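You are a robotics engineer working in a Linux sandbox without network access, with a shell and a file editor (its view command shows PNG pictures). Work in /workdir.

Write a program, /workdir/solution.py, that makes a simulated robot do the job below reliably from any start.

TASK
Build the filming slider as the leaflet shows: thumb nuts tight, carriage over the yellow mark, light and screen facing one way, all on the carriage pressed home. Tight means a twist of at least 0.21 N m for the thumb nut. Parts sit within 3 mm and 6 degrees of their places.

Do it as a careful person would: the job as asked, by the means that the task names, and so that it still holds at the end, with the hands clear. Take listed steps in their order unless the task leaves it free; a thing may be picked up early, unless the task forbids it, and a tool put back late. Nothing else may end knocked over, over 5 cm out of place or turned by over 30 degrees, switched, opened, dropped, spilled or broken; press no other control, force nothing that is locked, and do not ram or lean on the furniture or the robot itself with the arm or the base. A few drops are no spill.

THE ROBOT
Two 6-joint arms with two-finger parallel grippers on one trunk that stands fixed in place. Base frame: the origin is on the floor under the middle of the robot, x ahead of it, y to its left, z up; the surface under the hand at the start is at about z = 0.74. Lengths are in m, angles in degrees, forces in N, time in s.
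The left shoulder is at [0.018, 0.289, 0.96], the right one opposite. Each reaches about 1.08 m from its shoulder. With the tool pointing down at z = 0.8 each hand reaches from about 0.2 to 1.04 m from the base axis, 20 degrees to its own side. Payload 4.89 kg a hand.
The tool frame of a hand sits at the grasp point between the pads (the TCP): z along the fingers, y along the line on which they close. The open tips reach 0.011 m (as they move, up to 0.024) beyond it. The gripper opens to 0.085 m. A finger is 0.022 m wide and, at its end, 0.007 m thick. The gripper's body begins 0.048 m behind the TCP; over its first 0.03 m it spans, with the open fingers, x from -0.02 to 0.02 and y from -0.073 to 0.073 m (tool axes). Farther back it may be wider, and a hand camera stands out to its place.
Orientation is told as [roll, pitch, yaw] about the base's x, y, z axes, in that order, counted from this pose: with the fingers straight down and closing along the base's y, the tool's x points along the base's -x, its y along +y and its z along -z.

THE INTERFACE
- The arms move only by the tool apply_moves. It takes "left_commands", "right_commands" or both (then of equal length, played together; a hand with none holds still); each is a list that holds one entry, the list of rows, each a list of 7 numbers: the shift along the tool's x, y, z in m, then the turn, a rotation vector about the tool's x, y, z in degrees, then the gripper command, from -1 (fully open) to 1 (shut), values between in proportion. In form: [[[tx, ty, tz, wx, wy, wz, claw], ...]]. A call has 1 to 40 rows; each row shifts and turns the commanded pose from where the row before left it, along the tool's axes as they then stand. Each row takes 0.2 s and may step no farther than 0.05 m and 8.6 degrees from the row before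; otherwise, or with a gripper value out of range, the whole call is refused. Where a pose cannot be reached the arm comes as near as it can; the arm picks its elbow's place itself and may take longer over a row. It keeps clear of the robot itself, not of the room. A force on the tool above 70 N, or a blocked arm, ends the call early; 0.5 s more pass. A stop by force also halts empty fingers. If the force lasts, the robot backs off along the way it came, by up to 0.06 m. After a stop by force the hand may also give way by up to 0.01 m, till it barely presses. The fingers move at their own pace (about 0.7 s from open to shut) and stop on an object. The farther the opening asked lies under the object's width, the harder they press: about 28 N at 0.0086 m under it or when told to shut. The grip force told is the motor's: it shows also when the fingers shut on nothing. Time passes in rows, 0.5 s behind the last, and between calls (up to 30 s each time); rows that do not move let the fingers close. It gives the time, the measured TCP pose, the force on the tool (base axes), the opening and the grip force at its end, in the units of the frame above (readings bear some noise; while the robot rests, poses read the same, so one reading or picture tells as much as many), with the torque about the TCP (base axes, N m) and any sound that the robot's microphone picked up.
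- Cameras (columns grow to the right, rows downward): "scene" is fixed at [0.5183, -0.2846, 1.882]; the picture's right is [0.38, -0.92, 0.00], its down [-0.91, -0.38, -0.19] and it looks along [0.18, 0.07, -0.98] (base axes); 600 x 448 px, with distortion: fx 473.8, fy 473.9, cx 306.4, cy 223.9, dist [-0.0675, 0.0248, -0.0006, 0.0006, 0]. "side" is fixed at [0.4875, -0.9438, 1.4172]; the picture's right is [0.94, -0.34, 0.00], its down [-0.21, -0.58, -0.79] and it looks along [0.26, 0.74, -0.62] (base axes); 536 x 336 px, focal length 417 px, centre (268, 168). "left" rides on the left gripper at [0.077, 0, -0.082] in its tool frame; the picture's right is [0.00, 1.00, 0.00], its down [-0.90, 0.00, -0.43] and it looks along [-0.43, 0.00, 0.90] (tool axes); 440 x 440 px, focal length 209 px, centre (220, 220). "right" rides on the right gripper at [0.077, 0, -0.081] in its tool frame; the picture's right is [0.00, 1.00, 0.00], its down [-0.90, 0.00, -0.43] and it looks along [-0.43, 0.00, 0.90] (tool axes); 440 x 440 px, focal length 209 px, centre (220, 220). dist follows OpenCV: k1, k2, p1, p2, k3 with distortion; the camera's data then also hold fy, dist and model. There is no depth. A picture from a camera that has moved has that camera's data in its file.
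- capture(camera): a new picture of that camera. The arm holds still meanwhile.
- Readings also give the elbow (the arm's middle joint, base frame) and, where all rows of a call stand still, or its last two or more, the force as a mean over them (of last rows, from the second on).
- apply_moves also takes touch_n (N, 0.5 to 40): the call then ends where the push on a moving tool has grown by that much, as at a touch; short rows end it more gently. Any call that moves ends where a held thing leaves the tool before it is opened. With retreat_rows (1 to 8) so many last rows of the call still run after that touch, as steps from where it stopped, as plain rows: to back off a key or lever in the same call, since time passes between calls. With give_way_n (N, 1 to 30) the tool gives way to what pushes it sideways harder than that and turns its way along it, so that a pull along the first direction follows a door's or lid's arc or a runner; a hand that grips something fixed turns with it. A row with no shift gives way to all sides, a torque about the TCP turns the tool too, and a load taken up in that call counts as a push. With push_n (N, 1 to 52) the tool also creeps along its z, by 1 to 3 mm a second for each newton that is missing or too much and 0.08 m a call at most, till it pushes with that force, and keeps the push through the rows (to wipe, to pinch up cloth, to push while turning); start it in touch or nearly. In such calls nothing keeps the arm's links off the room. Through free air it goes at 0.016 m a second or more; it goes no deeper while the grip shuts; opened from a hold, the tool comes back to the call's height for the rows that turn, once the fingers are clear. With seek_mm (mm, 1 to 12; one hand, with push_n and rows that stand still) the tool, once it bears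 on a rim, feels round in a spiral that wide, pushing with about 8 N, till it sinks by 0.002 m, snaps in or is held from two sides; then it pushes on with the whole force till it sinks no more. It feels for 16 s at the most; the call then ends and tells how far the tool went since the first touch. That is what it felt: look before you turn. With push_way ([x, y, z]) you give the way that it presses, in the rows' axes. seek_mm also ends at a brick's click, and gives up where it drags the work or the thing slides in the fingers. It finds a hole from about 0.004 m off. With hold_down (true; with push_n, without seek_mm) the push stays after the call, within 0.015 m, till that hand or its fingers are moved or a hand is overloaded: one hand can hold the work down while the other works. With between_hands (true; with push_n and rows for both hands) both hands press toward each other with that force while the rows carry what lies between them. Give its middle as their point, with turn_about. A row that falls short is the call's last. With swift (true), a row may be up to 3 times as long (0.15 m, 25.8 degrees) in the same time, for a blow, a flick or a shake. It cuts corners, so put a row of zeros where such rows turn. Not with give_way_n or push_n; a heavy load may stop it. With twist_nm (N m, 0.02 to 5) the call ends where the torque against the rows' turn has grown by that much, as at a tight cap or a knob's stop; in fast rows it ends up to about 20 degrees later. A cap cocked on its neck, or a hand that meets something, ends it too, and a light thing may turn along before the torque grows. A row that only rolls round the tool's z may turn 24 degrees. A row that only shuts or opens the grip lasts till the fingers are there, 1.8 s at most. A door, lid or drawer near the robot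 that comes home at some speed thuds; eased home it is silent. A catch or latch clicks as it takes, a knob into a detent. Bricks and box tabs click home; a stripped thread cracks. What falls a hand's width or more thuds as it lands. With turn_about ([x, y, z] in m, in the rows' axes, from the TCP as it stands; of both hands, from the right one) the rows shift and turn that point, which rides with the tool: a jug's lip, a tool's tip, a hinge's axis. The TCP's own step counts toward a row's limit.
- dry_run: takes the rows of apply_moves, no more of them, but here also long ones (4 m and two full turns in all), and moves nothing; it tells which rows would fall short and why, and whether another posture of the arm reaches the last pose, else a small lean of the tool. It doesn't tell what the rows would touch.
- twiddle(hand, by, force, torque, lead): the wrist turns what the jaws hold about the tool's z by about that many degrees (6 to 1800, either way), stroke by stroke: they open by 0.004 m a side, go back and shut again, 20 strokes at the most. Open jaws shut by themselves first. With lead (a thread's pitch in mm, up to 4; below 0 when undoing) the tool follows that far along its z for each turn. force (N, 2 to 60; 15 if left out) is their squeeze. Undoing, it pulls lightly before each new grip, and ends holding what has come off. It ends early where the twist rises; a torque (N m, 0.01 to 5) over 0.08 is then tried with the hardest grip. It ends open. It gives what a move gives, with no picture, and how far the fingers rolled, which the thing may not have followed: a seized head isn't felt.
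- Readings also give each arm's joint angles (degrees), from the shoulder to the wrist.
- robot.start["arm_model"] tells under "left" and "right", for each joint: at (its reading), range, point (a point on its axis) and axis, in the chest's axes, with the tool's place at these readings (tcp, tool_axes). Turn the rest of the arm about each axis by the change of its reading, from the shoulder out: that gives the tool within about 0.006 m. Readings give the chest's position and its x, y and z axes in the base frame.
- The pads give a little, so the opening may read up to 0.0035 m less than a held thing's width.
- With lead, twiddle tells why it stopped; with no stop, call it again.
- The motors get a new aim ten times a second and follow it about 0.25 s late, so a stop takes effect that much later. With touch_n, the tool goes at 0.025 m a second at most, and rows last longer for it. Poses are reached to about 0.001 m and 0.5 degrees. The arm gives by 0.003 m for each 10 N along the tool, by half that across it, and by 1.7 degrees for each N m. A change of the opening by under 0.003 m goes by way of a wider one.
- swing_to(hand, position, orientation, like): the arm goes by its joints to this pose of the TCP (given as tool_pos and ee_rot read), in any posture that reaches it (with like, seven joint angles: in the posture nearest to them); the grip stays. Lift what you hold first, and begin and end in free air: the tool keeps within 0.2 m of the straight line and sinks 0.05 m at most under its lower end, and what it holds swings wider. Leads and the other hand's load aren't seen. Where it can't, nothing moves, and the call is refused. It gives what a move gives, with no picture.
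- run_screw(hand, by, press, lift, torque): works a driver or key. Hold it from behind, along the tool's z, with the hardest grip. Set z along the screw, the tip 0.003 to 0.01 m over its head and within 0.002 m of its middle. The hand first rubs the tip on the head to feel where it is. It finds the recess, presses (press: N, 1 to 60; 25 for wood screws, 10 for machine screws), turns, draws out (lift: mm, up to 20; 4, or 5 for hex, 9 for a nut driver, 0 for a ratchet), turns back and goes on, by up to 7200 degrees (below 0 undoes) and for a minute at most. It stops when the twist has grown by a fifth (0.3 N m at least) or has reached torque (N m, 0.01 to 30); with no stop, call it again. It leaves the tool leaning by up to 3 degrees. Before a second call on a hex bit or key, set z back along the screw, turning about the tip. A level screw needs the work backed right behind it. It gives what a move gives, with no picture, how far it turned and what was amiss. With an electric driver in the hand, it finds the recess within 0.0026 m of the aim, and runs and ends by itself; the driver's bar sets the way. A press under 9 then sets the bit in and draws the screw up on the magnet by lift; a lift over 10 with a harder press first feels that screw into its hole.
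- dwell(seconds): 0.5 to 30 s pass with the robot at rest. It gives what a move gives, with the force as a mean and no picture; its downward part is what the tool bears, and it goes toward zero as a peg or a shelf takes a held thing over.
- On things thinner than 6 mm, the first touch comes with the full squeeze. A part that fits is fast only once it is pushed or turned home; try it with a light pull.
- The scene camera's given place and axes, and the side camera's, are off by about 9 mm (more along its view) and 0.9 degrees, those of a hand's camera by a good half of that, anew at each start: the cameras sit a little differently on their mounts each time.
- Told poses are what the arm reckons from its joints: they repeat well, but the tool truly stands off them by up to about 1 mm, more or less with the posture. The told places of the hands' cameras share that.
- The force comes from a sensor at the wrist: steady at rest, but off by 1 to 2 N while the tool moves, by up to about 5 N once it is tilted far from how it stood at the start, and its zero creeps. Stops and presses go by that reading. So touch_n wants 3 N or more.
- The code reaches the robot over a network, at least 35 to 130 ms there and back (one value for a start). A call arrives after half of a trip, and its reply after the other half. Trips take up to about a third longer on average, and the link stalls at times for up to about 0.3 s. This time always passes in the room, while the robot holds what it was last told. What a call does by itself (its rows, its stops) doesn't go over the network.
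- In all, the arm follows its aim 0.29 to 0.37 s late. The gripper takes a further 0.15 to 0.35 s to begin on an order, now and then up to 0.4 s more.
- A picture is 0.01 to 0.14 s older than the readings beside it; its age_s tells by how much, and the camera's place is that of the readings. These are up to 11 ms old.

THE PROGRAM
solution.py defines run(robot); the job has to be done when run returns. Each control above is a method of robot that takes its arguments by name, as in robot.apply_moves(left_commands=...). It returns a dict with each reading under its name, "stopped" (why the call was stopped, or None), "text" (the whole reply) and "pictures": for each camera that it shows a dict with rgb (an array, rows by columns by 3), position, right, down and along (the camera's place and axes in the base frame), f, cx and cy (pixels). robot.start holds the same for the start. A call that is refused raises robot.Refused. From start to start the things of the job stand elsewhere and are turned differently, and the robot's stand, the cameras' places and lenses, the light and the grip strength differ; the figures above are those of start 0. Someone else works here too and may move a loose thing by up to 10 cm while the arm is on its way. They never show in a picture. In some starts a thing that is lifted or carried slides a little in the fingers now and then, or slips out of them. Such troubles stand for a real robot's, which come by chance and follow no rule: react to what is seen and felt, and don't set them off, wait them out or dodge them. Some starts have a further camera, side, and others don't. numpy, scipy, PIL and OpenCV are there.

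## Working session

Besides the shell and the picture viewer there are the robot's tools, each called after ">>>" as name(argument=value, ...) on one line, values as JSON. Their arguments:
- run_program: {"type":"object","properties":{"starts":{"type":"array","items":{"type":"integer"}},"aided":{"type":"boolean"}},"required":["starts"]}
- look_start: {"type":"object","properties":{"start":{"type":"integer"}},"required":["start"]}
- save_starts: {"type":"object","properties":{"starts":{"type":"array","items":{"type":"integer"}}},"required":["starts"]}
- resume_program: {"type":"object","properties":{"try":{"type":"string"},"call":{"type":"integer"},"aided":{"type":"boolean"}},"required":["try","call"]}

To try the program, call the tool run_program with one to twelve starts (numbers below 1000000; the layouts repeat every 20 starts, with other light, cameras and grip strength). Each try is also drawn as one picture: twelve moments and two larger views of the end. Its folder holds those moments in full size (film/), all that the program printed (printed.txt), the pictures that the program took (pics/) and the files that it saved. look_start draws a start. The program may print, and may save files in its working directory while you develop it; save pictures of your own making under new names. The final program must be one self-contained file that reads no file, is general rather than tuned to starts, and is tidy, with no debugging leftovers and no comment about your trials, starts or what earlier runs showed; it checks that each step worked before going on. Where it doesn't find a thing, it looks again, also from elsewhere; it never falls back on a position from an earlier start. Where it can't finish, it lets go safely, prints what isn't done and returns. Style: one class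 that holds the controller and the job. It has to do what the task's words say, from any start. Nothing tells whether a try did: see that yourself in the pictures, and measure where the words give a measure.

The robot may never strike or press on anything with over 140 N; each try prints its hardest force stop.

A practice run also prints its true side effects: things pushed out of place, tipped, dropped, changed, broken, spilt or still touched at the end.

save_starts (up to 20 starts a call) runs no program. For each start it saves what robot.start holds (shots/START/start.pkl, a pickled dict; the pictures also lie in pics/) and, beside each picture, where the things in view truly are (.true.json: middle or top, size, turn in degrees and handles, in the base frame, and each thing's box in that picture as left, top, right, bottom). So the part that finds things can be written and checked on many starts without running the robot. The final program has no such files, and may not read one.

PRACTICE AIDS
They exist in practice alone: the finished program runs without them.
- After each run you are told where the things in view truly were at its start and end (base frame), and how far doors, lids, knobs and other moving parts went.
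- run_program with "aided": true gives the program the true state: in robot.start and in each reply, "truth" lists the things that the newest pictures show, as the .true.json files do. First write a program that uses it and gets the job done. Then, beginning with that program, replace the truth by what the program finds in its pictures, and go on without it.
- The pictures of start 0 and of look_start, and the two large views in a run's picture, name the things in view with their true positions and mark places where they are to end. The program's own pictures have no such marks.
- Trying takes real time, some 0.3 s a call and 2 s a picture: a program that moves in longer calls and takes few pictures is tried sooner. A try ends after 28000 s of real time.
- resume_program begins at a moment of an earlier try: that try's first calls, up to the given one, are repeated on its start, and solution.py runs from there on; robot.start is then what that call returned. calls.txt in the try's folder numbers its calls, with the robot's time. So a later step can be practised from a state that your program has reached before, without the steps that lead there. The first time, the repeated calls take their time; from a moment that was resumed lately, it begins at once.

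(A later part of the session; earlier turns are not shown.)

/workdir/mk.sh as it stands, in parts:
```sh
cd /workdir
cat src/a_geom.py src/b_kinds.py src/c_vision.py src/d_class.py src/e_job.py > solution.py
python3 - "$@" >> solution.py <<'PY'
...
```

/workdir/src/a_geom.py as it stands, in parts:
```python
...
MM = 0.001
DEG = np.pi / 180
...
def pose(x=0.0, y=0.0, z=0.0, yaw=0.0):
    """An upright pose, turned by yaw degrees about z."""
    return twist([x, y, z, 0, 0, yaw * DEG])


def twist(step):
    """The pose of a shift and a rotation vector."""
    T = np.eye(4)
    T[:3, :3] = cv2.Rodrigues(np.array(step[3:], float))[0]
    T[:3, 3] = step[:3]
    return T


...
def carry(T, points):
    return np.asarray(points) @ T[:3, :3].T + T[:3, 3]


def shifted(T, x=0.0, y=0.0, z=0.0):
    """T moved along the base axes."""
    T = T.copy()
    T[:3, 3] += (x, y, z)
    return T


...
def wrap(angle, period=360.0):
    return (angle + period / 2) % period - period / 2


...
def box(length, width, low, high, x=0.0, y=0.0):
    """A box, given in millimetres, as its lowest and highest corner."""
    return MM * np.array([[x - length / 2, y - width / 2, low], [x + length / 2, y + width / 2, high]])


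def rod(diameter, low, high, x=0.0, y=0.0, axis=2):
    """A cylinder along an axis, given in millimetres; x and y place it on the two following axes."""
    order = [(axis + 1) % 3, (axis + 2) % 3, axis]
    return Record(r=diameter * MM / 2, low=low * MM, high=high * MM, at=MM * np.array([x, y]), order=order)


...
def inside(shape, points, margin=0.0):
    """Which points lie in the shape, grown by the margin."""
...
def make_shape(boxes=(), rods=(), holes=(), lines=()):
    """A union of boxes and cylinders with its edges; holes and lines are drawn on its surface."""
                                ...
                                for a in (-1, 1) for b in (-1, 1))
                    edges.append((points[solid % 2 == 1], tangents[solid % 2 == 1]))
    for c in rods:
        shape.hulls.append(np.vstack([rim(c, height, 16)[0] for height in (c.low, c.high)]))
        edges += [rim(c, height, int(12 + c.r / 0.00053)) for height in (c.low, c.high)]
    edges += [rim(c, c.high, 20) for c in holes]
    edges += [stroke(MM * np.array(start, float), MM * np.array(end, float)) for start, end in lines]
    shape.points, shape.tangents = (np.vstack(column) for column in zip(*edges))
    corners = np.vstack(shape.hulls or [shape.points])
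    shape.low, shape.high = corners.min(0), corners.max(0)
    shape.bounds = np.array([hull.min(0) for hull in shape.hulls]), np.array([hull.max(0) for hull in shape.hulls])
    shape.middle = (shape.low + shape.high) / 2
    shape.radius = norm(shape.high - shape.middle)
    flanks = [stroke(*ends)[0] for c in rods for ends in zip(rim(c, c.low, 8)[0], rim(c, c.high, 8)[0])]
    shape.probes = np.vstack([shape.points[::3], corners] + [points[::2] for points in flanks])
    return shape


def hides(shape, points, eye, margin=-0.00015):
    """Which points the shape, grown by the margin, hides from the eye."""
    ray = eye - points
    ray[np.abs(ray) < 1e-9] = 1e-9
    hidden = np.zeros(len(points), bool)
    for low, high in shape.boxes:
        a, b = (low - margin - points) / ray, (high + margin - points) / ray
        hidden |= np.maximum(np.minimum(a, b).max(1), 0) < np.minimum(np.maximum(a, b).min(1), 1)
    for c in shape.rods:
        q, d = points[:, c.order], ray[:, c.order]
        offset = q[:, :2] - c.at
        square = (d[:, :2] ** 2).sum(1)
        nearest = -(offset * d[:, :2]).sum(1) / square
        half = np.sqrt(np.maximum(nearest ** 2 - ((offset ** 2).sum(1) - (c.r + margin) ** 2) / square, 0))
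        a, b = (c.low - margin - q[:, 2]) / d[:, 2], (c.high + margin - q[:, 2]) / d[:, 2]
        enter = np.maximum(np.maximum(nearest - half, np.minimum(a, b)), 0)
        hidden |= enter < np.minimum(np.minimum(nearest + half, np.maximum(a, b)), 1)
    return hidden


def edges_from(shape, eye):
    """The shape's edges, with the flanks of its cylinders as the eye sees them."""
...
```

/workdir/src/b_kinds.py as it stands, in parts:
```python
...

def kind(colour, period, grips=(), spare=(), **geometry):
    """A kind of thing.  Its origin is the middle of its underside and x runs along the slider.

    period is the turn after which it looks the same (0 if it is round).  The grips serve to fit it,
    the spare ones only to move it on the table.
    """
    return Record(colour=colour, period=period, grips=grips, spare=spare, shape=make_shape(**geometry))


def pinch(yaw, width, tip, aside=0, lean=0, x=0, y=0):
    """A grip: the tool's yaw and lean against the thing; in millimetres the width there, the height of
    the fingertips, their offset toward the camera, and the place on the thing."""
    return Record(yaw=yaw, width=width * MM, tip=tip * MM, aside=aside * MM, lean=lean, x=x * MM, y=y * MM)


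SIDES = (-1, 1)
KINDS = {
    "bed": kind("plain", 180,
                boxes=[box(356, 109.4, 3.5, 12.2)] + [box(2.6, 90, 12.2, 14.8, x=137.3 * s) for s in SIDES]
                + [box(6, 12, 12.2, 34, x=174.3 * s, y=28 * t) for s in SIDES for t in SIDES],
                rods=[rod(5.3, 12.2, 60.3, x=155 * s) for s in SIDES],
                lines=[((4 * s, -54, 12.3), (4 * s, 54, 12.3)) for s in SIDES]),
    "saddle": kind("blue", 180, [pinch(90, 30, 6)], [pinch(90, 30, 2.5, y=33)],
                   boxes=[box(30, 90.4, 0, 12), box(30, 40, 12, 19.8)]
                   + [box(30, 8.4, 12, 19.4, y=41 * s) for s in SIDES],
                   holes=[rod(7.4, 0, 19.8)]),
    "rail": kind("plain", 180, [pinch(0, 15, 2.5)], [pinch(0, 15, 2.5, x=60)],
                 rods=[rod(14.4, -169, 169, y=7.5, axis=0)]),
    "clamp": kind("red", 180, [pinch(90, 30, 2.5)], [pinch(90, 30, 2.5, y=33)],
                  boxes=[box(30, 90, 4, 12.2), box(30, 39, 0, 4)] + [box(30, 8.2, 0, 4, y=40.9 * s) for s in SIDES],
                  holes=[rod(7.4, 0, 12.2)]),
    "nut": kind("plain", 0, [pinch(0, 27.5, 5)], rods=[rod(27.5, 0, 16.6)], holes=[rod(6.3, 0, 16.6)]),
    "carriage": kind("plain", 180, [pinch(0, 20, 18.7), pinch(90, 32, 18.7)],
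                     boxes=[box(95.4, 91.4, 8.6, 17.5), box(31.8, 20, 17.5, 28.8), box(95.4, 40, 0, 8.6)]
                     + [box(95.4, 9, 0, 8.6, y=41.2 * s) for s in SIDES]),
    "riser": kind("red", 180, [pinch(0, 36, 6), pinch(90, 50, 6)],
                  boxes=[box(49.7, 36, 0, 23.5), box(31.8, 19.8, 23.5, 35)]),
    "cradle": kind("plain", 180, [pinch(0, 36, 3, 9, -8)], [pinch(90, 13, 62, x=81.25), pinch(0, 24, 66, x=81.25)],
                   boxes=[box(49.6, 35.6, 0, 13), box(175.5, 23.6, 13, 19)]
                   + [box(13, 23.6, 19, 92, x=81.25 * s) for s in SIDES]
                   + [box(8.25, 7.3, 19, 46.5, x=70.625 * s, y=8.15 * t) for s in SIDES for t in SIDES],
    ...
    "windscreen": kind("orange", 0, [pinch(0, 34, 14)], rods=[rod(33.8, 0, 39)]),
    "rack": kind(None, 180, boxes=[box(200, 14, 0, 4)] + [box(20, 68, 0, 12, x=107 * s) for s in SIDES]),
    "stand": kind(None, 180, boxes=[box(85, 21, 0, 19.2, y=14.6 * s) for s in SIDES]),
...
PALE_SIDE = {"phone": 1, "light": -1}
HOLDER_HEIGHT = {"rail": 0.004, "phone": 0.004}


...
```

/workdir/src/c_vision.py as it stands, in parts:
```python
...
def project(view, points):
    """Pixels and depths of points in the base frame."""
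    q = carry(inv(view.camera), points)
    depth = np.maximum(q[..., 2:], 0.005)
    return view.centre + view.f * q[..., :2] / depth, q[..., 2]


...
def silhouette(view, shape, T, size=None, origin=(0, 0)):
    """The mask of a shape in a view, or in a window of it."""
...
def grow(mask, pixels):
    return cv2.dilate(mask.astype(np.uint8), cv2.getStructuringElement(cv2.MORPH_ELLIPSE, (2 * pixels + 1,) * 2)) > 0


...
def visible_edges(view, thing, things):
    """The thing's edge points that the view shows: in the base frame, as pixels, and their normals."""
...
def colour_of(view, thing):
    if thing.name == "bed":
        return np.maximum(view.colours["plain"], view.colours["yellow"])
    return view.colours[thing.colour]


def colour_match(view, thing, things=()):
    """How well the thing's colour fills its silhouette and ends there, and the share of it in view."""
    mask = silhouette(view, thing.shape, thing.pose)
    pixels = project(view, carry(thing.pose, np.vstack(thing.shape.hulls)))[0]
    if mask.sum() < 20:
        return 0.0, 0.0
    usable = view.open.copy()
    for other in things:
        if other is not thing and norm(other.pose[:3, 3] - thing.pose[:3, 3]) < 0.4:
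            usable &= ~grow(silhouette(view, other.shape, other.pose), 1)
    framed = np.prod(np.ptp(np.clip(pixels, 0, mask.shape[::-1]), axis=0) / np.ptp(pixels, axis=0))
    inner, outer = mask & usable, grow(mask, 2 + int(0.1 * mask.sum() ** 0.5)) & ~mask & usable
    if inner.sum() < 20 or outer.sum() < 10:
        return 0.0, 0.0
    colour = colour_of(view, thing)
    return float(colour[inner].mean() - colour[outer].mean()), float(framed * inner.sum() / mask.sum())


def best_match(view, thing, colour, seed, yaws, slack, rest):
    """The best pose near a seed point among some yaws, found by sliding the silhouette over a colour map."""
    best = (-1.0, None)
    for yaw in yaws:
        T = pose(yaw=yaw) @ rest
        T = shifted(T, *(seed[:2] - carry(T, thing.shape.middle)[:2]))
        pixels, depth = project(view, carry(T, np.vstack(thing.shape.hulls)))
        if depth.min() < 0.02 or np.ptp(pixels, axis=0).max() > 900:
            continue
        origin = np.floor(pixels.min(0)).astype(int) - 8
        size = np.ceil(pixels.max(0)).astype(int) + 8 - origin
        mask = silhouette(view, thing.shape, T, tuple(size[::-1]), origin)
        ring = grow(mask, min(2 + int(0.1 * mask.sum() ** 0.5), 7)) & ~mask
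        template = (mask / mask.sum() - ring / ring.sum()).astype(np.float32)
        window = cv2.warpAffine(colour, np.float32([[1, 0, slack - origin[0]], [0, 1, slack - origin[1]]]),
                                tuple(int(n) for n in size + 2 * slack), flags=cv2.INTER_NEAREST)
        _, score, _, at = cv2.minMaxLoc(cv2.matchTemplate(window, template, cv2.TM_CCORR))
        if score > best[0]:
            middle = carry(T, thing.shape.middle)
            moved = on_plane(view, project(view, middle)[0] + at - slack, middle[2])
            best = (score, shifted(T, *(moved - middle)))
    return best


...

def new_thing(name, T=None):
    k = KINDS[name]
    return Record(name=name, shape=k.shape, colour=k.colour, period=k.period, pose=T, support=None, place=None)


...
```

```bash
cd /workdir && for r in runs/017_start*; do echo == $r; grep -B5 -A1 "MISHAP.*slipped" $r/log.txt | cut -c1-240; done; grep -B6 -A2 "left the tool" runs/009_start3/log.txt | cut -c1-240 | head -30; grep -c SLID runs/017_start*/log.txt
```

```text
== runs/017_start0
== runs/017_start1
== runs/017_start13
   #66 153.1 apply l 2  (0.6057 0.1404 0.7697) F (-0.5 -0.2 -0.3) T (-0.02 -0.01 0.01) w 0.03 41.7 
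   #67 look left 
match (0.8629 262)
grasped 0.03 [0.53 -0.01 -0.00 | 0.00 0.00 -0.31] [0.20 -0.22 -0.22 | -0.40 -0.40 0.08]
   #68 155.0 apply l 5  (0.6056 0.1404 0.8049) F (0.2 0 -0.2) T (0.01 0.01 0) w 0 20.8 
MISHAP the saddle slipped out of the fingers
CHECKPOINT 68
--
   #450 look right 
match (0.7528 257)
grasped 0.0239 [0.22 -0.01 0.00 | -0.00 -0.00 -0.13] [-0.10 -0.10 0.04 | -0.00 0.10 -0.31]
   #451 1139.1 apply r 5  (0.7674 -0.2225 0.7996) F (-0.9 -0.3 -0.8) T (0.05 -0.11 0.01) w 0.0239 41.7 
   #452 1141.1 apply r 12  (0.7665 -0.2229 0.9655) F (-0.1 -0.4 -0.4) T (0.03 -0.06 0.03) w 0 33.4 stopped in row 8 (right hand): the held thing left the tool; the comma
MISHAP the bar slipped out of the fingers
CHECKPOINT 452
== runs/017_start17
== runs/017_start4
match (0.7176 262)
grasped 0.0299 [-0.40 -0.44 -0.00 | -0.00 0.00 0.11] [0.03 -0.21 0.23 | -0.20 0.20 -0.21]
   #66 151.1 apply l 5  (0.4919 0.5133 0.8045) F (-0.6 -0.4 -2) T (0.05 -0.1 0) w 0.0299 40.3 
   #67 154.2 apply l 16  (0.5983 0.2407 0.8607) F (-1.2 1.3 -0.3) T (-0.11 -0.16 -0.02) w 0 22.4 stopped in row 13 (left hand): the held thing left the tool; the comma
      >  (heard: thud)
MISHAP the saddle slipped out of the fingers
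CHECKPOINT 67
== runs/017_start5
   #187 335.6 apply r 2  (0.5116 -0.3796 0.7658) F (-0.3 -0.1 -0.3) T (0.03 -0.03 0) w 0.03 25.1 
   #188 look right 
match (0.9378 125)
grasped 0.03 [0.37 0.04 0.00 | 0.00 0.00 0.08] [-0.02 -0.77 0.13 | 0.00 0.20 0.20]
   #189 337.4 apply r 5  (0.5114 -0.3796 0.8011) F (-0.3 -0.3 -0.9) T (0.05 -0.03 0.02) w 0 14.5 
MISHAP the clamp slipped out of the fingers
CHECKPOINT 189
--
   #215 386.8 apply r 2  (0.512 -0.3815 0.7665) F (-0.7 -0.1 0) T (0.02 -0.08 0.01) w 0.03 24.8 
   #216 look right 
match (0.8866 125)
grasped 0.03 [0.62 0.19 0.00 | 0.00 0.00 -0.03] [-0.11 0.39 -0.07 | -0.00 0.20 -0.02]
   #217 388.6 apply r 5  (0.5119 -0.3816 0.8016) F (-0.7 0.1 -0.3) T (-0.03 -0.06 0.01) w 0.0004 1.3 
MISHAP the clamp slipped out of the fingers
CHECKPOINT 217
== runs/017_start6
== runs/017_start9
   #268 778.5 apply l 2  (0.4933 0.3222 0.7834) F (-0.5 0.1 2.3) T (-0.19 0.15 -0.06) w 0.02 38.2 
   #269 look left
match (0.7696 219)
grasped 0.02 [-0.31 -0.11 0.00 | 0.00 -0.00 0.12] [-0.82 0.29 -0.25 | 0.10 0.20 -0.13]
hold 0.7677 [-0.04 0.00 0.01 | 0.00 0.06 -0.01] 0.7684 [-0.13 -0.00 0.16 | 0.04 0.34 -0.02]
   #270 780.7 apply l 5  (0.4934 0.322 0.8186) F (1 0.1 -1.9) T (0.01 0.17 -0.01) w 0.02 37.7 
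   #271 783.8 apply l 16  (0.5814 0.0287 0.875) F (0.5 -0.1 0.9) T (0.06 0.09 0.02) w 0 30.6 stopped in row 13 (left hand): the held thing left the tool; the comma
Traceback (most recent call last):
  File "solution.py", line 1209, in run
--
    ~~~~~~~~~~~^^^^^^^^^^^^^^^^^^^^^^^^^^^^^^^^^^^^^^^^^^^^^^^^^
  File "solution.py", line 790, in travel
    self.fly(hand, goal)
    ~~~~~~~~^^^^^^^^^^^^
  File "solution.py", line 802, in fly
    raise Trouble("the %s arm was stopped on its way: %s" % (hand, stop))
<run_path>.Trouble: the left arm was stopped on its way: stopped in row 13 (left hand): the held thing left the tool; the commanded pose is now the measured one

runs/017_start0/log.txt:0
runs/017_start1/log.txt:0
runs/017_start13/log.txt:2
runs/017_start17/log.txt:0
runs/017_start4/log.txt:0
runs/017_start5/log.txt:2
runs/017_start6/log.txt:0
runs/017_start9/log.txt:2
```

```bash
cd /workdir && for r in runs/017_start{1,5,6,9,13,17}; do echo == $r; grep -n "STEP\|heard\|regripped\|^tight" $r/log.txt | cut -c1-140 | awk '/STEP/{s=$2; next} {printf "%s: %s | ", s, $0} END{print ""}' | sed 's/[0-9]*:      >  (heard: //g' ; done; grep -A22 REGRIP runs/017_start1/log.txt | cut -c1-200; grep -B4 "^tight" runs/017_start1/log.txt | cut -c1-330 | head -12
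```

```text
== runs/017_start1
nut: 518:tight the twist at the wrist rose to the torque asked for | nut: 581:tight the twist at the wrist rose to the torque asked for | riser: snap) | cradle: snap) | bar: snap, pop) | light: snap) | microphone: snap) | windscreen: snap) | windscreen: snap) | windscreen: 1045:regripped (snap snap) | 
== runs/017_start5
nut: 595:tight the twist at the wrist rose to the torque asked for | nut: 656:tight the twist at the wrist rose to the torque asked for | riser: snap) | cradle: snap) | bar: snap) | light: snap) | microphone: snap) | microphone: pop) | windscreen: snap) | windscreen: snap) | windscreen: 1165:regripped (snap snap) | 
== runs/017_start6
nut: 673:tight the twist at the wrist rose to the torque asked for | nut: 727:tight the twist at the wrist rose to the torque asked for | riser: snap) | cradle: snap) | bar: snap) | light: snap) | microphone: snap) | windscreen: snap) | windscreen: 1190:regripped (snap snap) | 
== runs/017_start9
nut: 380:tight the twist at the wrist rose to the torque asked for | nut: 440:tight the twist at the wrist rose to the torque asked for | riser: snap) | cradle: snap, pop) | 
== runs/017_start13
nut: 457:tight the twist at the wrist rose to the torque asked for | nut: 523:tight the twist at the wrist rose to the torque asked for | riser: snap) | cradle: snap, pop) | bar: snap) | light: snap) | microphone: snap) | windscreen: snap) | windscreen: snap) | windscreen: 1108:regripped (snap snap) | 
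== runs/017_start17
nut: 429:tight the twist at the wrist rose to the torque asked for | nut: 511:tight the twist at the wrist rose to the torque asked for | riser: snap) | cradle: snap) | bar: snap) | light: snap) | microphone: snap) | windscreen: snap) | windscreen: 982:regripped (snap snap) | 
REGRIP 1.42 right (3.898 50 0) 0.05
   #541 1520.9 apply r 18  (0.6662 -0.0336 0.8645) F (-1.5 1.1 1) T (-0.11 -0.04 -0.2) w 0.085 0.1 
   #542 look right 
bed [-0.35 -0.06 0.63 | 0.07 0.01 -0.10] (0.83 318)
tower [0.69 0.07 30.67 | 0.07 0.03 -0.03]
support [-0.09 -0.08 0.01 | 0.01 0.03 0.13] (0.9709 78)
gauge 0.7508
   #543 1523.8 apply r 6  (0.6971 -0.0324 0.8399) F (-1.6 1.1 0.5) T (-0.1 -0.1 -0.2) w 0.0659 0 
   #544 1526.8 apply r 11 {'touch_n': 6} (0.7285 -0.0291 0.813) F (-1.6 1.3 0.5) T (-0.12 -0.1 -0.23) w 0.0659 0.1 
   #545 1527.8 apply r 1  (0.7271 -0.0298 0.8137) F (-1.5 1.3 0) T (-0.11 -0.14 -0.23) w 0.0659 0 
   #546 look right 
   #547 1530.5 apply r 2  (0.7273 -0.0298 0.8141) F (-1.1 1 0.2) T (-0.09 -0.12 -0.19) w 0.05 23 
      >  (heard: snap)
regripped (snap snap)
   #548 1532.1 apply r 2  (0.7273 -0.0298 0.814) F (-1.2 1.4 0.2) T (-0.13 -0.08 -0.24) w 0.067 0.1 
   #549 1534.7 apply r 9  (0.6665 -0.0347 0.8649) F (-1.2 1.2 -0.1) T (-0.1 -0.12 -0.22) w 0.067 0.1 
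   #550 look right 
bed [-0.26 0.19 0.63 | 0.08 -0.09 -0.10] (0.8767 318)
tower [0.55 0.30 30.74 | 0.09 0.05 0.14]
support [-0.05 -0.19 0.03 | 0.00 0.01 0.02] (0.9764 78)
gauge 0.7771
   #551 1537.6 apply l 5  (0.4206 0.6596 1.041) F (-1.4 0.4 0) T (-0.12 -0.21 0.02) w 0.085 0.1 
   #552 1543.5 apply r 25  (0.4221 -0.6603 1.04) F (-0.6 0.6 0.5) T (-0.09 -0.09 0.05) w 0.067 0.1 
   #293 686.8 twidd l 0 {'by': 1800, 'force': 15, 'torque': 0.3, 'lead': 1.0} (0.7386 0.1265 0.8162) F (-1.2 0.4 0) T (-0.07 -0.17 0.02) w 0.0418 0 
      >  (fingers rolled: 900.0 strokes: 6)
   #294 724.2 twidd l 0 {'by': 1800, 'force': 15, 'torque': 0.3, 'lead': 1.0} (0.7383 0.1253 0.8158) F (-0.5 -0.4 0) T (0.03 -0.07 0.02) w 0.0418 0.1 the twist at the wrist rose to the torque asked for
      >  (fingers rolled: 282.0 strokes: 4 stopped: the twist at the wrist rose to the torque asked for)
tight the twist at the wrist rose to the torque asked for
--
   #325 1040.9 twidd r 0 {'by': 1800, 'force': 15, 'torque': 0.3, 'lead': 1.0} (0.7591 -0.1828 0.817) F (-0.5 0.2 0.4) T (-0.04 -0.07 0.04) w 0.0418 0 
      >  (fingers rolled: 721.0 strokes: 7)
   #326 1096.8 twidd r 0 {'by': 1800, 'force': 15, 'torque': 0.3, 'lead': 1.0} (0.7579 -0.183 0.8165) F (-0.7 0.8 0.2) T (-0.12 -0.09 0.04) w 0.0418 0.1 the twist at the wrist rose to the torque asked for
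      >  (fingers rolled: 209.0 strokes: 6 stopped: the twist at the wrist rose to the torque asked for)
tight the twist at the wrist rose to the torque asked for
```

```bash
cd /workdir && cat rec.py st.py; ls runs/017_start1/pics | tail -3; ls; ls runs
```

```text
exec(open('/workdir/dev3.py').read())
import os
np.set_printoptions(suppress=True,precision=2,linewidth=170)
def record(run):
    d=sorted(glob.glob(f'/workdir/runs/{run}*'))[0]
    R=pickle.load(open(d+'/record.pkl','rb'))
    files=sorted(f for f in glob.glob(d+'/pics/*.png') if not os.path.basename(f).startswith('000_'))
    files.sort(key=lambda f:int(os.path.basename(f).split('_')[0]))
    files=[f for f in files if 'left' in f or 'right' in f]
    files=files[-len(R["views"]):]
    R['by']={r['n']:dict(r,file=f) for r,f in zip(R['views'],files)}
    return R
_tint={}
def getview(R,n):
    r=R['by'][n]; rgb=np.array(Image.open(r['file']).convert('RGB'))
    v=Record(name='#%d %s'%(n,r['held'] or ''),hand=r['hand'],told=r['told'],camera=r['told']@R['mounts'][r['hand']],rgb=rgb,channels=edge_channels(rgb),f=r['f'],centre=r['centre'],tool=r['tool'],gripper=gripper_shape(round(r['opening']/MM)),opening=r['opening'],held=r['held'])
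    v.open=~grow(silhouette(v,v.gripper,v.tool),6)
    t=tints(rgb); tt=table_tint(t,v.open)
    if tt is not None: _tint[v.hand]=tt
    v.colours=colour_maps(t-_tint[v.hand])
    things=[new_thing(name,T) for name,T in r['things']]
    return v,things
if __name__=='__main__':
    a=sys.argv[1:]
    opt=dict(x.split('=') for x in a if '=' in x); a=[x for x in a if '=' not in x]
    R=record(a[0]); ims=[]
    half=float(opt.get('half',220)); N=int(opt.get('N',560)); c=np.array(eval(opt.get('c','220,220')))
    for n in a[1:]:
        v,things=getview(R,int(n))
        show=[t for t in things if t.name not in ('leaflet','prop')]
        if 'raw' in opt: show=[new_thing('nut',pose(z=9))]
        ims.append(overlay(v,show,things,half=half,centre=c,N=N))
    sheet(ims,'/workdir/v/r.png',int(opt.get('cols',3)))
__name__='x'
exec(open('/workdir/rec.py').read())
def state(run,call=None):
    R=record(run); n=int(run.split('start')[1])
    call=max(R['states']) if call is None else call
    b=SliderBuilder(Fake(n)); b.note=lambda *a:None
    b.__dict__.update({k:v for k,v in pickle.loads(R['states'][call]).items() if k!='note'})
    for t in b.things+b.lost: t.shape=KINDS[t.name].shape
    return b,R
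599_right.png
603_right.json
603_right.png
ba.py
base.py
col.py
dev.py
dev2.py
dev3.py
ex1.py
lay.py
meas.pkl
meas.py
mk.sh
mont.py
pics
rec.py
runs
shots
solution.py
src
src_old1
st.py
start0
t1.py
t10.py
t11.py
t12.py
t13.py
t14.py
t15.py
t16.py
t17.py
t18.py
t19.py
t2.py
t20.py
t21.py
t22.py
t23.py
t24.py
t3.py
t4.py
t5.py
t6.py
t7.py
t8.py
t9.py
v
002_start2
003_start2
004_start2
005_start2
006_start0
006_start11
006_start16
006_start18
006_start2
006_start3
007_start3
008_start3
009_start3
010_start2
011_start2
012_start2
013_start2
014_start2
015_start2
016_start2
017_start0
017_start1
017_start13
017_start17
017_start4
017_start5
017_start6
017_start9
018_start6
019_start6
020_start0
```

```bash
cd /workdir && cat dev3.py | head -60; grep -n "look" runs/017_start5/log.txt | sed -n '1,30p' | awk '{printf "%s%s ", $2, $4}'; echo; grep -A28 "MISHAP the riser" runs/017_start5/log.txt | grep look | awk '{printf "%s%s ", $1, $3}'
```

```text
import json,glob,sys,pickle,time
exec(open('/workdir/dev2.py').read())
exec(compile(open('/workdir/src/d_class.py').read()+open('/workdir/src/e_job.py').read(),'class','exec'))
class Fake:
    def __init__(s,n): s.start=pickle.load(open(f'/workdir/shots/{n%20}/start.pkl','rb'))
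def truth(n):
    T={}
    for f in glob.glob(f'/workdir/shots/{n%20}/pics/*.true.json'):
        for t in json.load(open(f))['things']: T[(t['name'],tuple(t['centre']))]=t
    return list(T.values())
def mkview(b,d,opening=85):
    v=Record(**d); v.camera=v.told@b.mounts[v.hand]; v.channels=edge_channels(v.rgb); v.gripper=gripper_shape(opening)
    v.open=~grow(silhouette(v,v.gripper,v.tool),6)
    t=tints(v.rgb); tt=table_tint(t,v.open)
    if tt is not None: b.tint[v.hand]=tt
    v.colours=colour_maps(t-b.tint[v.hand]); return v
def offline(n,run='006'):
    b=SliderBuilder(Fake(n))
    bed,ds=pickle.load(open(f'/workdir/runs/{run}_start{n}/survey.pkl','rb'))
    b.bed.pose=bed; b.things=[b.bed]; b.note=lambda *a:None
    return b,[mkview(b,d) for d in ds]
def report(b,n):
    tr=truth(n); out=[]
    for t in b.things:
        c=[x for x in tr if NAMES.get(x['name'])==t.name]
        m=carry(t.pose,t.shape.middle)
        if not c: out.append('%s %s %.0f'%(t.name,np.round(m,3),yaw_of(t.pose))); continue
        x=min(c,key=lambda x:norm(m[:2]-x['centre'][:2]))
        out.append('%s %s y%.1f r%.2f'%(t.name,np.round((m-x['centre'])*1000,1),wrap(yaw_of(t.pose)-x['yaw'],t.period or 1) if t.period else 0,getattr(t,'score',0)))
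    print('\n'.join(out))
#3left #4right #7left #9left #11left #13left #15left #17left #20right #22right #24right #26right #28right #30right #32right #34right #39right #43right #45right #55right #58left #60left #65left #69left #71left #85left #99left #118left #126left #129right 
#407left #409left #411left #414right #416right #418right 
```

```bash
cd /workdir && python3 rec.py 017_start5 407 409 411 414 416 418 N=520 raw=1
```

```text
(no output)
```

View /workdir/v/r.png

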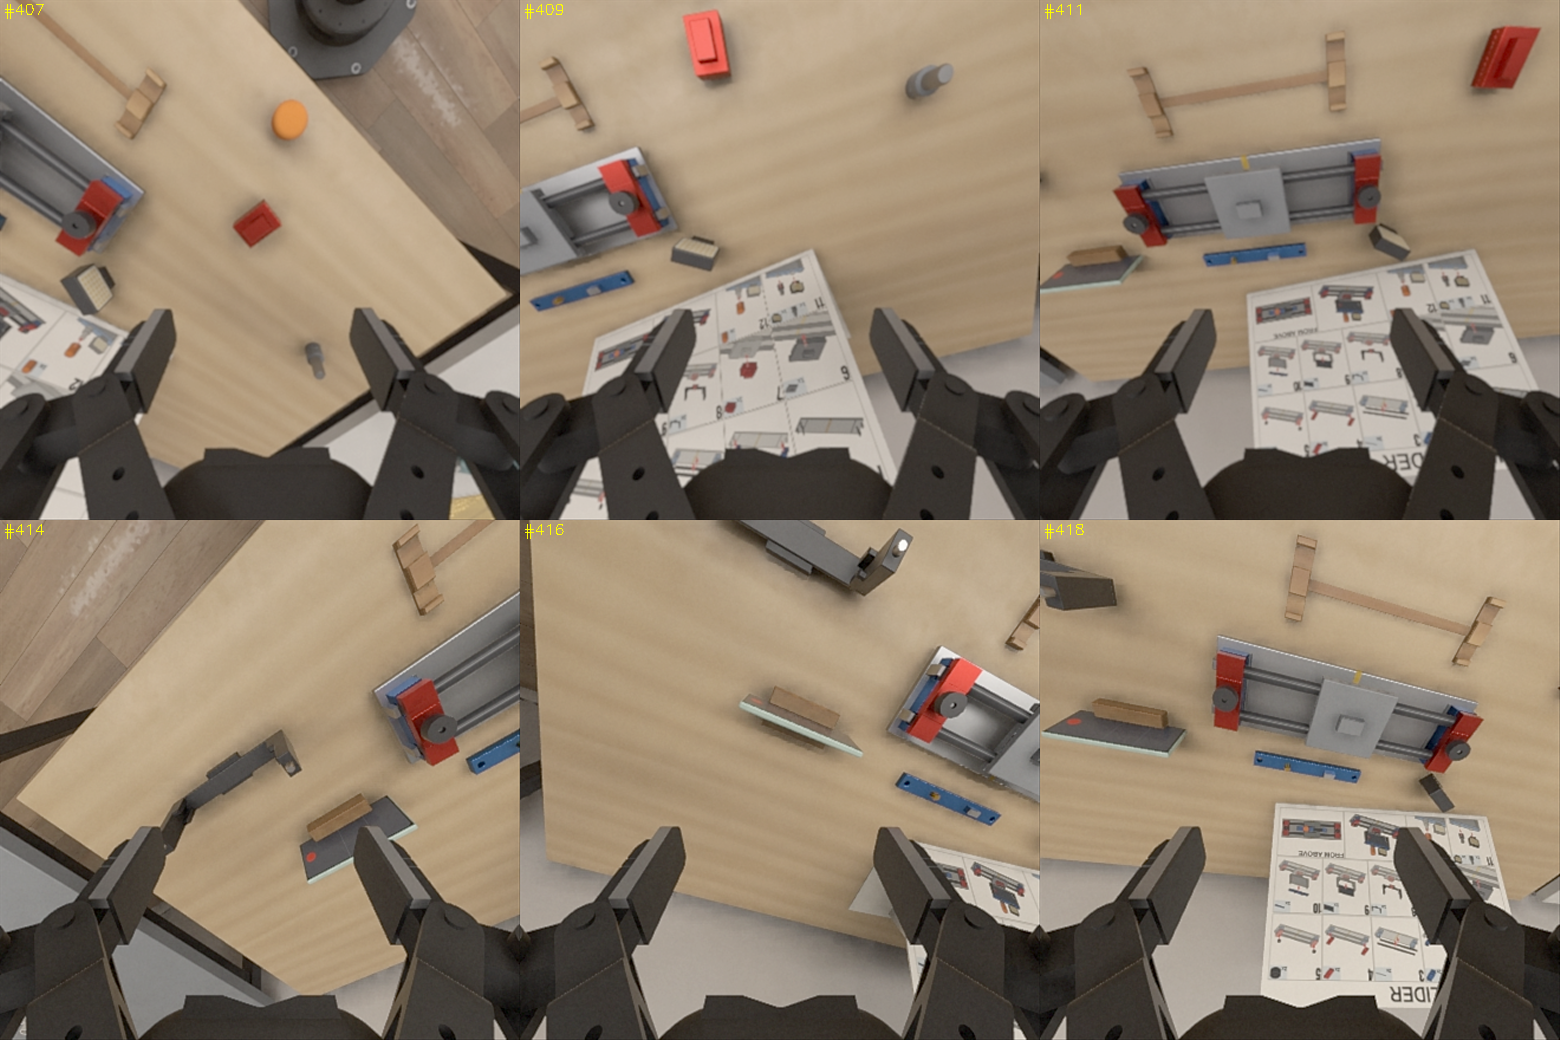

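```bash
cd /workdir && rm -rf src_old2 && cp -r src src_old2 && python3 - <<'E'
import re
def sub(path, old, new, count=1):
    s=open(path).read()
    assert s.count(old)>=1, (path, old[:60])
    assert count!=1 or s.count(old)==1, (path, old[:60], s.count(old))
    open(path,'w').write(s.replace(old,new))

# ---------------- geometry
sub('src/a_geom.py','''    corners = np.vstack(shape.hulls or [shape.points])
    shape.low, shape.high = corners.min(0), corners.max(0)
''','''    shape.corners = corners = np.vstack(shape.hulls or [shape.points])
    shape.low, shape.high = corners.min(0), corners.max(0)
''')
sub('src/a_geom.py','''def hides(shape''','''def heights(shape, T):
    """The heights of a shape's corners."""
    return carry(T, shape.corners)[:, 2]


def resting(shape, T, level):
    """T, raised or lowered till the shape rests on a level."""
    return shifted(T, z=level - heights(shape, T).min())


def turned(shape, T, turn):
    """T after a turn about the shape's middle, given as a rotation vector in degrees along the shape's axes."""
    return T @ twist(np.r_[shape.middle, DEG * np.asarray(turn)]) @ pose(*-shape.middle)


def hides(shape''')

# ---------------- kinds
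s=open('src/b_kinds.py').read()
a=s.index('def kind('); b=s.index('    "rack": kind(')
s=s[:a]+'''def kind(colour, period, grips=(), spare=(), **geometry):
    """A kind of thing.  Its origin is the middle of its underside and x runs along the slider.

    period is the turn after which it looks the same (0 if it is round).  The grips serve to fit it,
    the spare ones to move it on the table and to turn it over.
    """
    return Record(colour=colour, period=period, grips=grips, spare=spare, shape=make_shape(**geometry))


def pinch(yaw, width, tip, aside=0, lean=0):
    """A grip from above: the tool's yaw and lean against the thing; in millimetres the width there,
    the height of the fingertips and their offset toward the camera."""
    return Record(yaw=yaw, width=width * MM, tip=tip * MM, aside=aside * MM, lean=lean)


def across(axis, width, z, x=0, y=0):
    """A grip from any side that closes along one of the thing's axes on a point; in millimetres."""
    turn = {"x": (0, 0, 90), "y": (0, 0, 0), "z": (90, 0, 0)}[axis]
    return Record(frame=twist(np.r_[MM * np.array([x, y, z]), DEG * np.array(turn)]), width=width * MM)


SIDES = (-1, 1)
KINDS = {
    "bed": kind("plain", 180,
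                boxes=[box(356, 109.4, 3.5, 12.2)] + [box(2.6, 90, 12.2, 14.8, x=137.3 * s) for s in SIDES]
                + [box(6, 12, 12.2, 34, x=174.3 * s, y=28 * t) for s in SIDES for t in SIDES],
                rods=[rod(5.3, 12.2, 60.3, x=155 * s) for s in SIDES],
                lines=[((4 * s, -54, 12.3), (4 * s, 54, 12.3)) for s in SIDES]),
    "saddle": kind("blue", 180, [pinch(90, 30, 6)],
                   [across("x", 30, 9), across("z", 20, 10), across("x", 30, 6, y=33)],
                   boxes=[box(30, 90.4, 0, 12), box(30, 40, 12, 19.8)]
                   + [box(30, 8.4, 12, 19.4, y=41 * s) for s in SIDES],
                   holes=[rod(7.4, 0, 19.8)]),
    "rail": kind("plain", 180, [pinch(0, 15, 2.5)], [across("y", 15, 7.5), across("y", 15, 7.5, x=60)],
                 rods=[rod(14.4, -169, 169, y=7.5, axis=0)]),
    "clamp": kind("red", 180, [pinch(90, 30, 2.5)],
                  [across("x", 30, 6), across("z", 12, 6), across("x", 30, 7, y=33)],
                  boxes=[box(30, 90, 4, 12.2), box(30, 39, 0, 4)] + [box(30, 8.2, 0, 4, y=40.9 * s) for s in SIDES],
                  holes=[rod(7.4, 0, 12.2)]),
    "nut": kind("plain", 0, [pinch(0, 27.5, 5)], [across("y", 27.5, 8.3)],
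                rods=[rod(27.5, 0, 16.6)], holes=[rod(6.3, 0, 16.6)]),
    "carriage": kind("plain", 180, [pinch(0, 20, 18.7), pinch(90, 32, 18.7)],
                     [across("y", 20, 23), across("x", 32, 23), across("y", 40, 3), across("z", 29, 14.4)],
                     boxes=[box(95.4, 91.4, 8.6, 17.5), box(31.8, 20, 17.5, 28.8), box(95.4, 40, 0, 8.6)]
                     + [box(95.4, 9, 0, 8.6, y=41.2 * s) for s in SIDES]),
    "riser": kind("red", 180, [pinch(0, 36, 6), pinch(90, 50, 6)],
                  [across("y", 36, 12), across("x", 50, 10), across("z", 35, 17.5)],
                  boxes=[box(49.7, 36, 0, 23.5), box(31.8, 19.8, 23.5, 35)]),
    "cradle": kind("plain", 180, [pinch(0, 36, 3, 9, -8)],
                   [across("y", 36, 7), across("x", 13, 64, x=81.25), across("y", 24, 60, x=81.25)],
                   boxes=[box(49.6, 35.6, 0, 13), box(175.5, 23.6, 13, 19)]
                   + [box(13, 23.6, 19, 92, x=81.25 * s) for s in SIDES]
                   + [box(8.25, 7.3, 19, 46.5, x=70.625 * s, y=8.15 * t) for s in SIDES for t in SIDES],
                   rods=[rod(7.6, 92, 101.5, x=81 * s) for s in SIDES]),
    "phone": kind("plain", 360, [pinch(0, 8, 48)], [across("y", 8, 40), across("z", 70.4, 35.2)],
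                  boxes=[box(146, 7.8, 0, 70.4)]),
    "bar": kind("blue", 360, [pinch(0, 24, 2)],
                [across("y", 24, 5.5), across("x", 18, 16.5, x=-35), across("z", 11, 5.5)]
                + [across("y", 24, 5.5, x=70 * s) for s in SIDES],
                boxes=[box(179.8, 23.9, 0, 11), box(18, 10.3, 11, 22.2, x=-35)], rods=[rod(8.6, 11, 23, x=35)],
                holes=[rod(9, 0, 11, x=81 * s) for s in SIDES]),
    "light": kind("plain", 360, [pinch(0, 22, 28), pinch(90, 56, 28)], [across("y", 22, 33), across("x", 56, 30)],
                  boxes=[box(31.5, 26, 0, 13), box(55.4, 21.4, 13, 52)]),
    "microphone": kind("plain", 0, [pinch(0, 18, 31)], [across("y", 28, 14), across("y", 18, 42)],
                       rods=[rod(27.8, 0, 25.2), rod(17.9, 25.2, 55)]),
    "windscreen": kind("orange", 0, [pinch(0, 34, 14)], [across("y", 34, 20)],
                       rods=[rod(33.8, 0, 39)], holes=[rod(18, 0, 0)]),
'''+s[b:]
s=s.replace('''HOLDER_HEIGHT = {"rail": 0.004, "phone": 0.004}
''','''HOLDERS = {"rail": "rack", "phone": "stand"}
HOLDER_HEIGHT = 0.004
FACES = np.array([(0, 0, 0), (0, 90, 0), (0, -90, 0), (90, 0, 0), (-90, 0, 0), (180, 0, 0)])
''')
open('src/b_kinds.py','w').write(s)

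# ---------------- vision
sub('src/c_vision.py','''    pixels = project(view, carry(thing.pose, np.vstack(thing.shape.hulls)))[0]
    if mask.sum() < 20:
        return 0.0, 0.0
    usable = view.open.copy()
    for other in things:
        if other is not thing and norm(other.pose[:3, 3] - thing.pose[:3, 3]) < 0.4:
            usable &= ~grow(silhouette(view, other.shape, other.pose), 1)
    framed = np.prod(np.ptp(np.clip(pixels, 0, mask.shape[::-1]), axis=0) / np.ptp(pixels, axis=0))
    inner, outer = mask & usable, grow(mask, 2 + int(0.1 * mask.sum() ** 0.5)) & ~mask & usable
    if inner.sum() < 20 or outer.sum() < 10:
        return 0.0, 0.0
    colour = colour_of(view, thing)
    return float(colour[inner].mean() - colour[outer].mean()), float(framed * inner.sum() / mask.sum())
''','''    pixels = project(view, carry(thing.pose, thing.shape.corners))[0]
    if mask.sum() < 20:
        return 0.0, 0.0
    usable, taken = view.open.copy(), np.zeros_like(mask)
    for other in things:
        if other is not thing and norm(other.pose[:3, 3] - thing.pose[:3, 3]) < 0.4:
            covered = grow(silhouette(view, other.shape, other.pose), 1)
            taken |= covered
            probes = carry(inv(other.pose) @ thing.pose, thing.shape.probes)
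            if hides(other.shape, probes, carry(inv(other.pose), view.camera[:3, 3]), -0.0015).mean() > 0.12:
                usable &= ~covered
    framed = np.prod(np.ptp(np.clip(pixels, 0, mask.shape[::-1]), axis=0) / np.ptp(pixels, axis=0))
    inner, outer = mask & usable, grow(mask, 2 + int(0.1 * mask.sum() ** 0.5)) & ~mask & usable
    if inner.sum() < 20 or outer.sum() < 10:
        return 0.0, 0.0
    colour = colour_of(view, thing)
    contrast = colour[inner].mean() - (colour * (1 - 0.55 * taken))[outer].mean()
    return float(contrast), float(framed * inner.sum() / mask.sum())
''')
sub('src/c_vision.py',"project(view, carry(T, np.vstack(thing.shape.hulls)))","project(view, carry(T, thing.shape.corners))")
sub('src/c_vision.py','''def new_thing(''','''def stray_edges(view, things):
    """For each of 8 directions, how far each pixel is from an edge that the known things do not account for."""
    smooth = cv2.GaussianBlur(view.channels, (0, 0), 0.7)
    dx, dy = (cv2.Sobel(smooth, cv2.CV_16S, *order, scale=4) for order in ((1, 0), (0, 1)))
    known = np.zeros(view.open.shape, np.uint8)
    for thing in things:
        _, pixels, normals = visible_edges(view, thing, things)
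        along = 4 * normals[:, ::-1] * (-1, 1)
        cv2.polylines(known, np.int32(np.round(np.stack([pixels - along, pixels + along], 1))), False, 1, 3)
        if thing.name == "leaflet":
            known |= silhouette(view, thing.shape, thing.pose)
    edges = (cv2.Canny(dx, dy, 40, 70, L2gradient=True) > 0) & view.open & (known == 0)
    dx, dy = np.float32(dx), np.float32(dy)
    direction = np.arctan2(-2 * (dx * dy).sum(2), (dy ** 2 - dx ** 2).sum(2)) / 2 / DEG
    return np.array([cv2.distanceTransform(np.uint8(~edges | (np.abs(wrap(direction - 22.5 * k, 180)) > 20)),
                                           cv2.DIST_L2, 3) for k in range(8)])


@lru_cache(maxsize=None)
def aspects(name):
    """A kind's edge points and their tangents as seen from many sides, and points inside it; from its middle."""
    shape, chance = KINDS[name].shape, np.random.default_rng(0)
    sides = chance.normal(size=(400, 3))
    sides /= norm(sides, axis=1)[:, None]
    edges = []
    for side in sides:
        points, tangents = edges_from(shape, shape.middle + 0.3 * side)
        seen = np.flatnonzero(~hides(shape, points, shape.middle + 0.3 * side) & (np.abs(tangents @ side) < 0.95))
        seen = seen[np.linspace(0, len(seen) - 1, 48).astype(int)]
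        edges.append(np.r_[points[seen], points[seen] + MM * tangents[seen]] - shape.middle)
    within = chance.uniform(shape.low, shape.high, (400, 3))
    return sides, np.array(edges), within[inside(shape, within, -MM)][:24] - shape.middle


def likeness(views, thing, turns, middles, blur):
    """For many poses at once, how well the thing's edges and colour meet those that are left over in the views."""
    sides, edges, within = aspects(thing.name)
    total = weight = 0
    for view in views:
        nearest = ((view.camera[:3, 3] - middles)[:, None] @ turns @ sides.T)[:, 0].argmax(1)
        local = np.concatenate([edges[nearest], np.broadcast_to(within, (len(turns), *within.shape))], 1)
        pixels = project(view, local @ turns.transpose(0, 2, 1) + middles[:, None])[0]
        along = pixels[:, 48:96] - pixels[:, :48]
        direction = np.round(np.arctan2(along[..., 1], along[..., 0]) / (22.5 * DEG)).astype(int) % 8
        column, row = np.moveaxis(np.round(np.clip(pixels, 0, len(view.open) - 1)).astype(int), 2, 0)
        seen = view.open[row, column] & (np.minimum(row, column) > 0) & (np.maximum(row, column) < len(view.open) - 1)
        near = seen[:, :48] / (1 + (view.stray[direction, row[:, :48], column[:, :48]] / blur) ** 2)
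        colour = (colour_of(view, thing)[row, column] * seen)[:, 96:].sum(1) / (seen[:, 96:].sum(1) + 1)
        total, weight = total + near.mean(1) * (0.15 + colour), weight + seen[:, :48].mean(1)
    return total / (weight + 1)


def ground(things, table):
    """A function that gives the height of the table, or of the low things on it, under points."""
    def cells(points):
        return np.clip((points[..., :2] + (0, 1)) / 0.002, 0, 999).astype(np.int32)

    level = np.full((1000, 1000), table)
    hulls = [carry(thing.pose, hull) for thing in things if thing.name not in ("leaflet", "prop")
             for hull in thing.shape.hulls]
    for hull in sorted(hulls, key=lambda hull: hull[:, 2].max()):
        if hull[:, 2].min() < table + 0.06:
            cv2.fillConvexPoly(level, cv2.convexHull(cells(hull)), hull[:, 2].max())
    return lambda points: level[tuple(np.moveaxis(cells(points), -1, 0)[::-1])]


def fallen_poses(views, thing, things, table, spot):
    """Poses in which the thing may have come to rest near a spot, by a random search that keeps the likeliest."""
    chance, under = np.random.default_rng(), ground(things, table)
    probes = thing.shape.probes[chance.integers(len(thing.shape.probes), size=60)] - thing.shape.middle
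    for view in views:
        view.stray = stray_edges(view, things)

    def likeliest(turns, middles, blur, count):
        points = probes @ turns.as_matrix().transpose(0, 2, 1) + middles[:, None]
        middles[:, 2] += (under(points) - points[..., 2]).max(1)
        order = np.argsort(-likeness(views, thing, turns.as_matrix(), middles, blur))[:count]
        return turns[order], middles[order]

    poses = []
    for face in FACES.repeat(3, 0):
        count = 12000
        tilts = chance.normal(0, 0.25, (count, 3)) * (1, 1, 0) * (chance.random((count, 1)) < 0.5)
        turns = (Rotation.from_rotvec(np.outer(chance.uniform(0, 2 * np.pi, count), (0, 0, 1)))
                 * Rotation.from_rotvec(tilts) * Rotation.from_rotvec(face * DEG))
        turns, middles = likeliest(turns, spot + chance.normal(0, 0.05, (count, 3)), 6, 60)
        for blur in (5, 5, 4, 4, 3, 3, 2, 2):
            parents = np.arange(1500) % len(middles)
            step = chance.normal(0, blur * MM, (1500, 6)) * chance.random((1500, 1))
            turns, middles = likeliest(Rotation.from_rotvec(step[:, 3:] * 1.5 / thing.shape.radius) * turns[parents],
                                       middles[parents] + step[:, :3], blur, 10 * blur)
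        poses.append(twist(np.r_[middles[0], turns[0].as_rotvec()]) @ pose(*-thing.shape.middle))
    return poses


def new_thing(''')
E
grep -n "HOLDER_HEIGHT\|np.vstack(HAND\|hulls" src/d_class.py src/e_job.py
```

```text
src/d_class.py:283:        rests = rests or [pose(z=self.table + HOLDER_HEIGHT.get(thing.name, 0))]
src/e_job.py:170:        corners = np.vstack(HAND_BODY.hulls + gripper_shape(round(grasp.width / MM)).hulls)
src/e_job.py:260:                      if other.name in KIT and other.name not in (name, *HOLDER_HEIGHT) and not other.support
```

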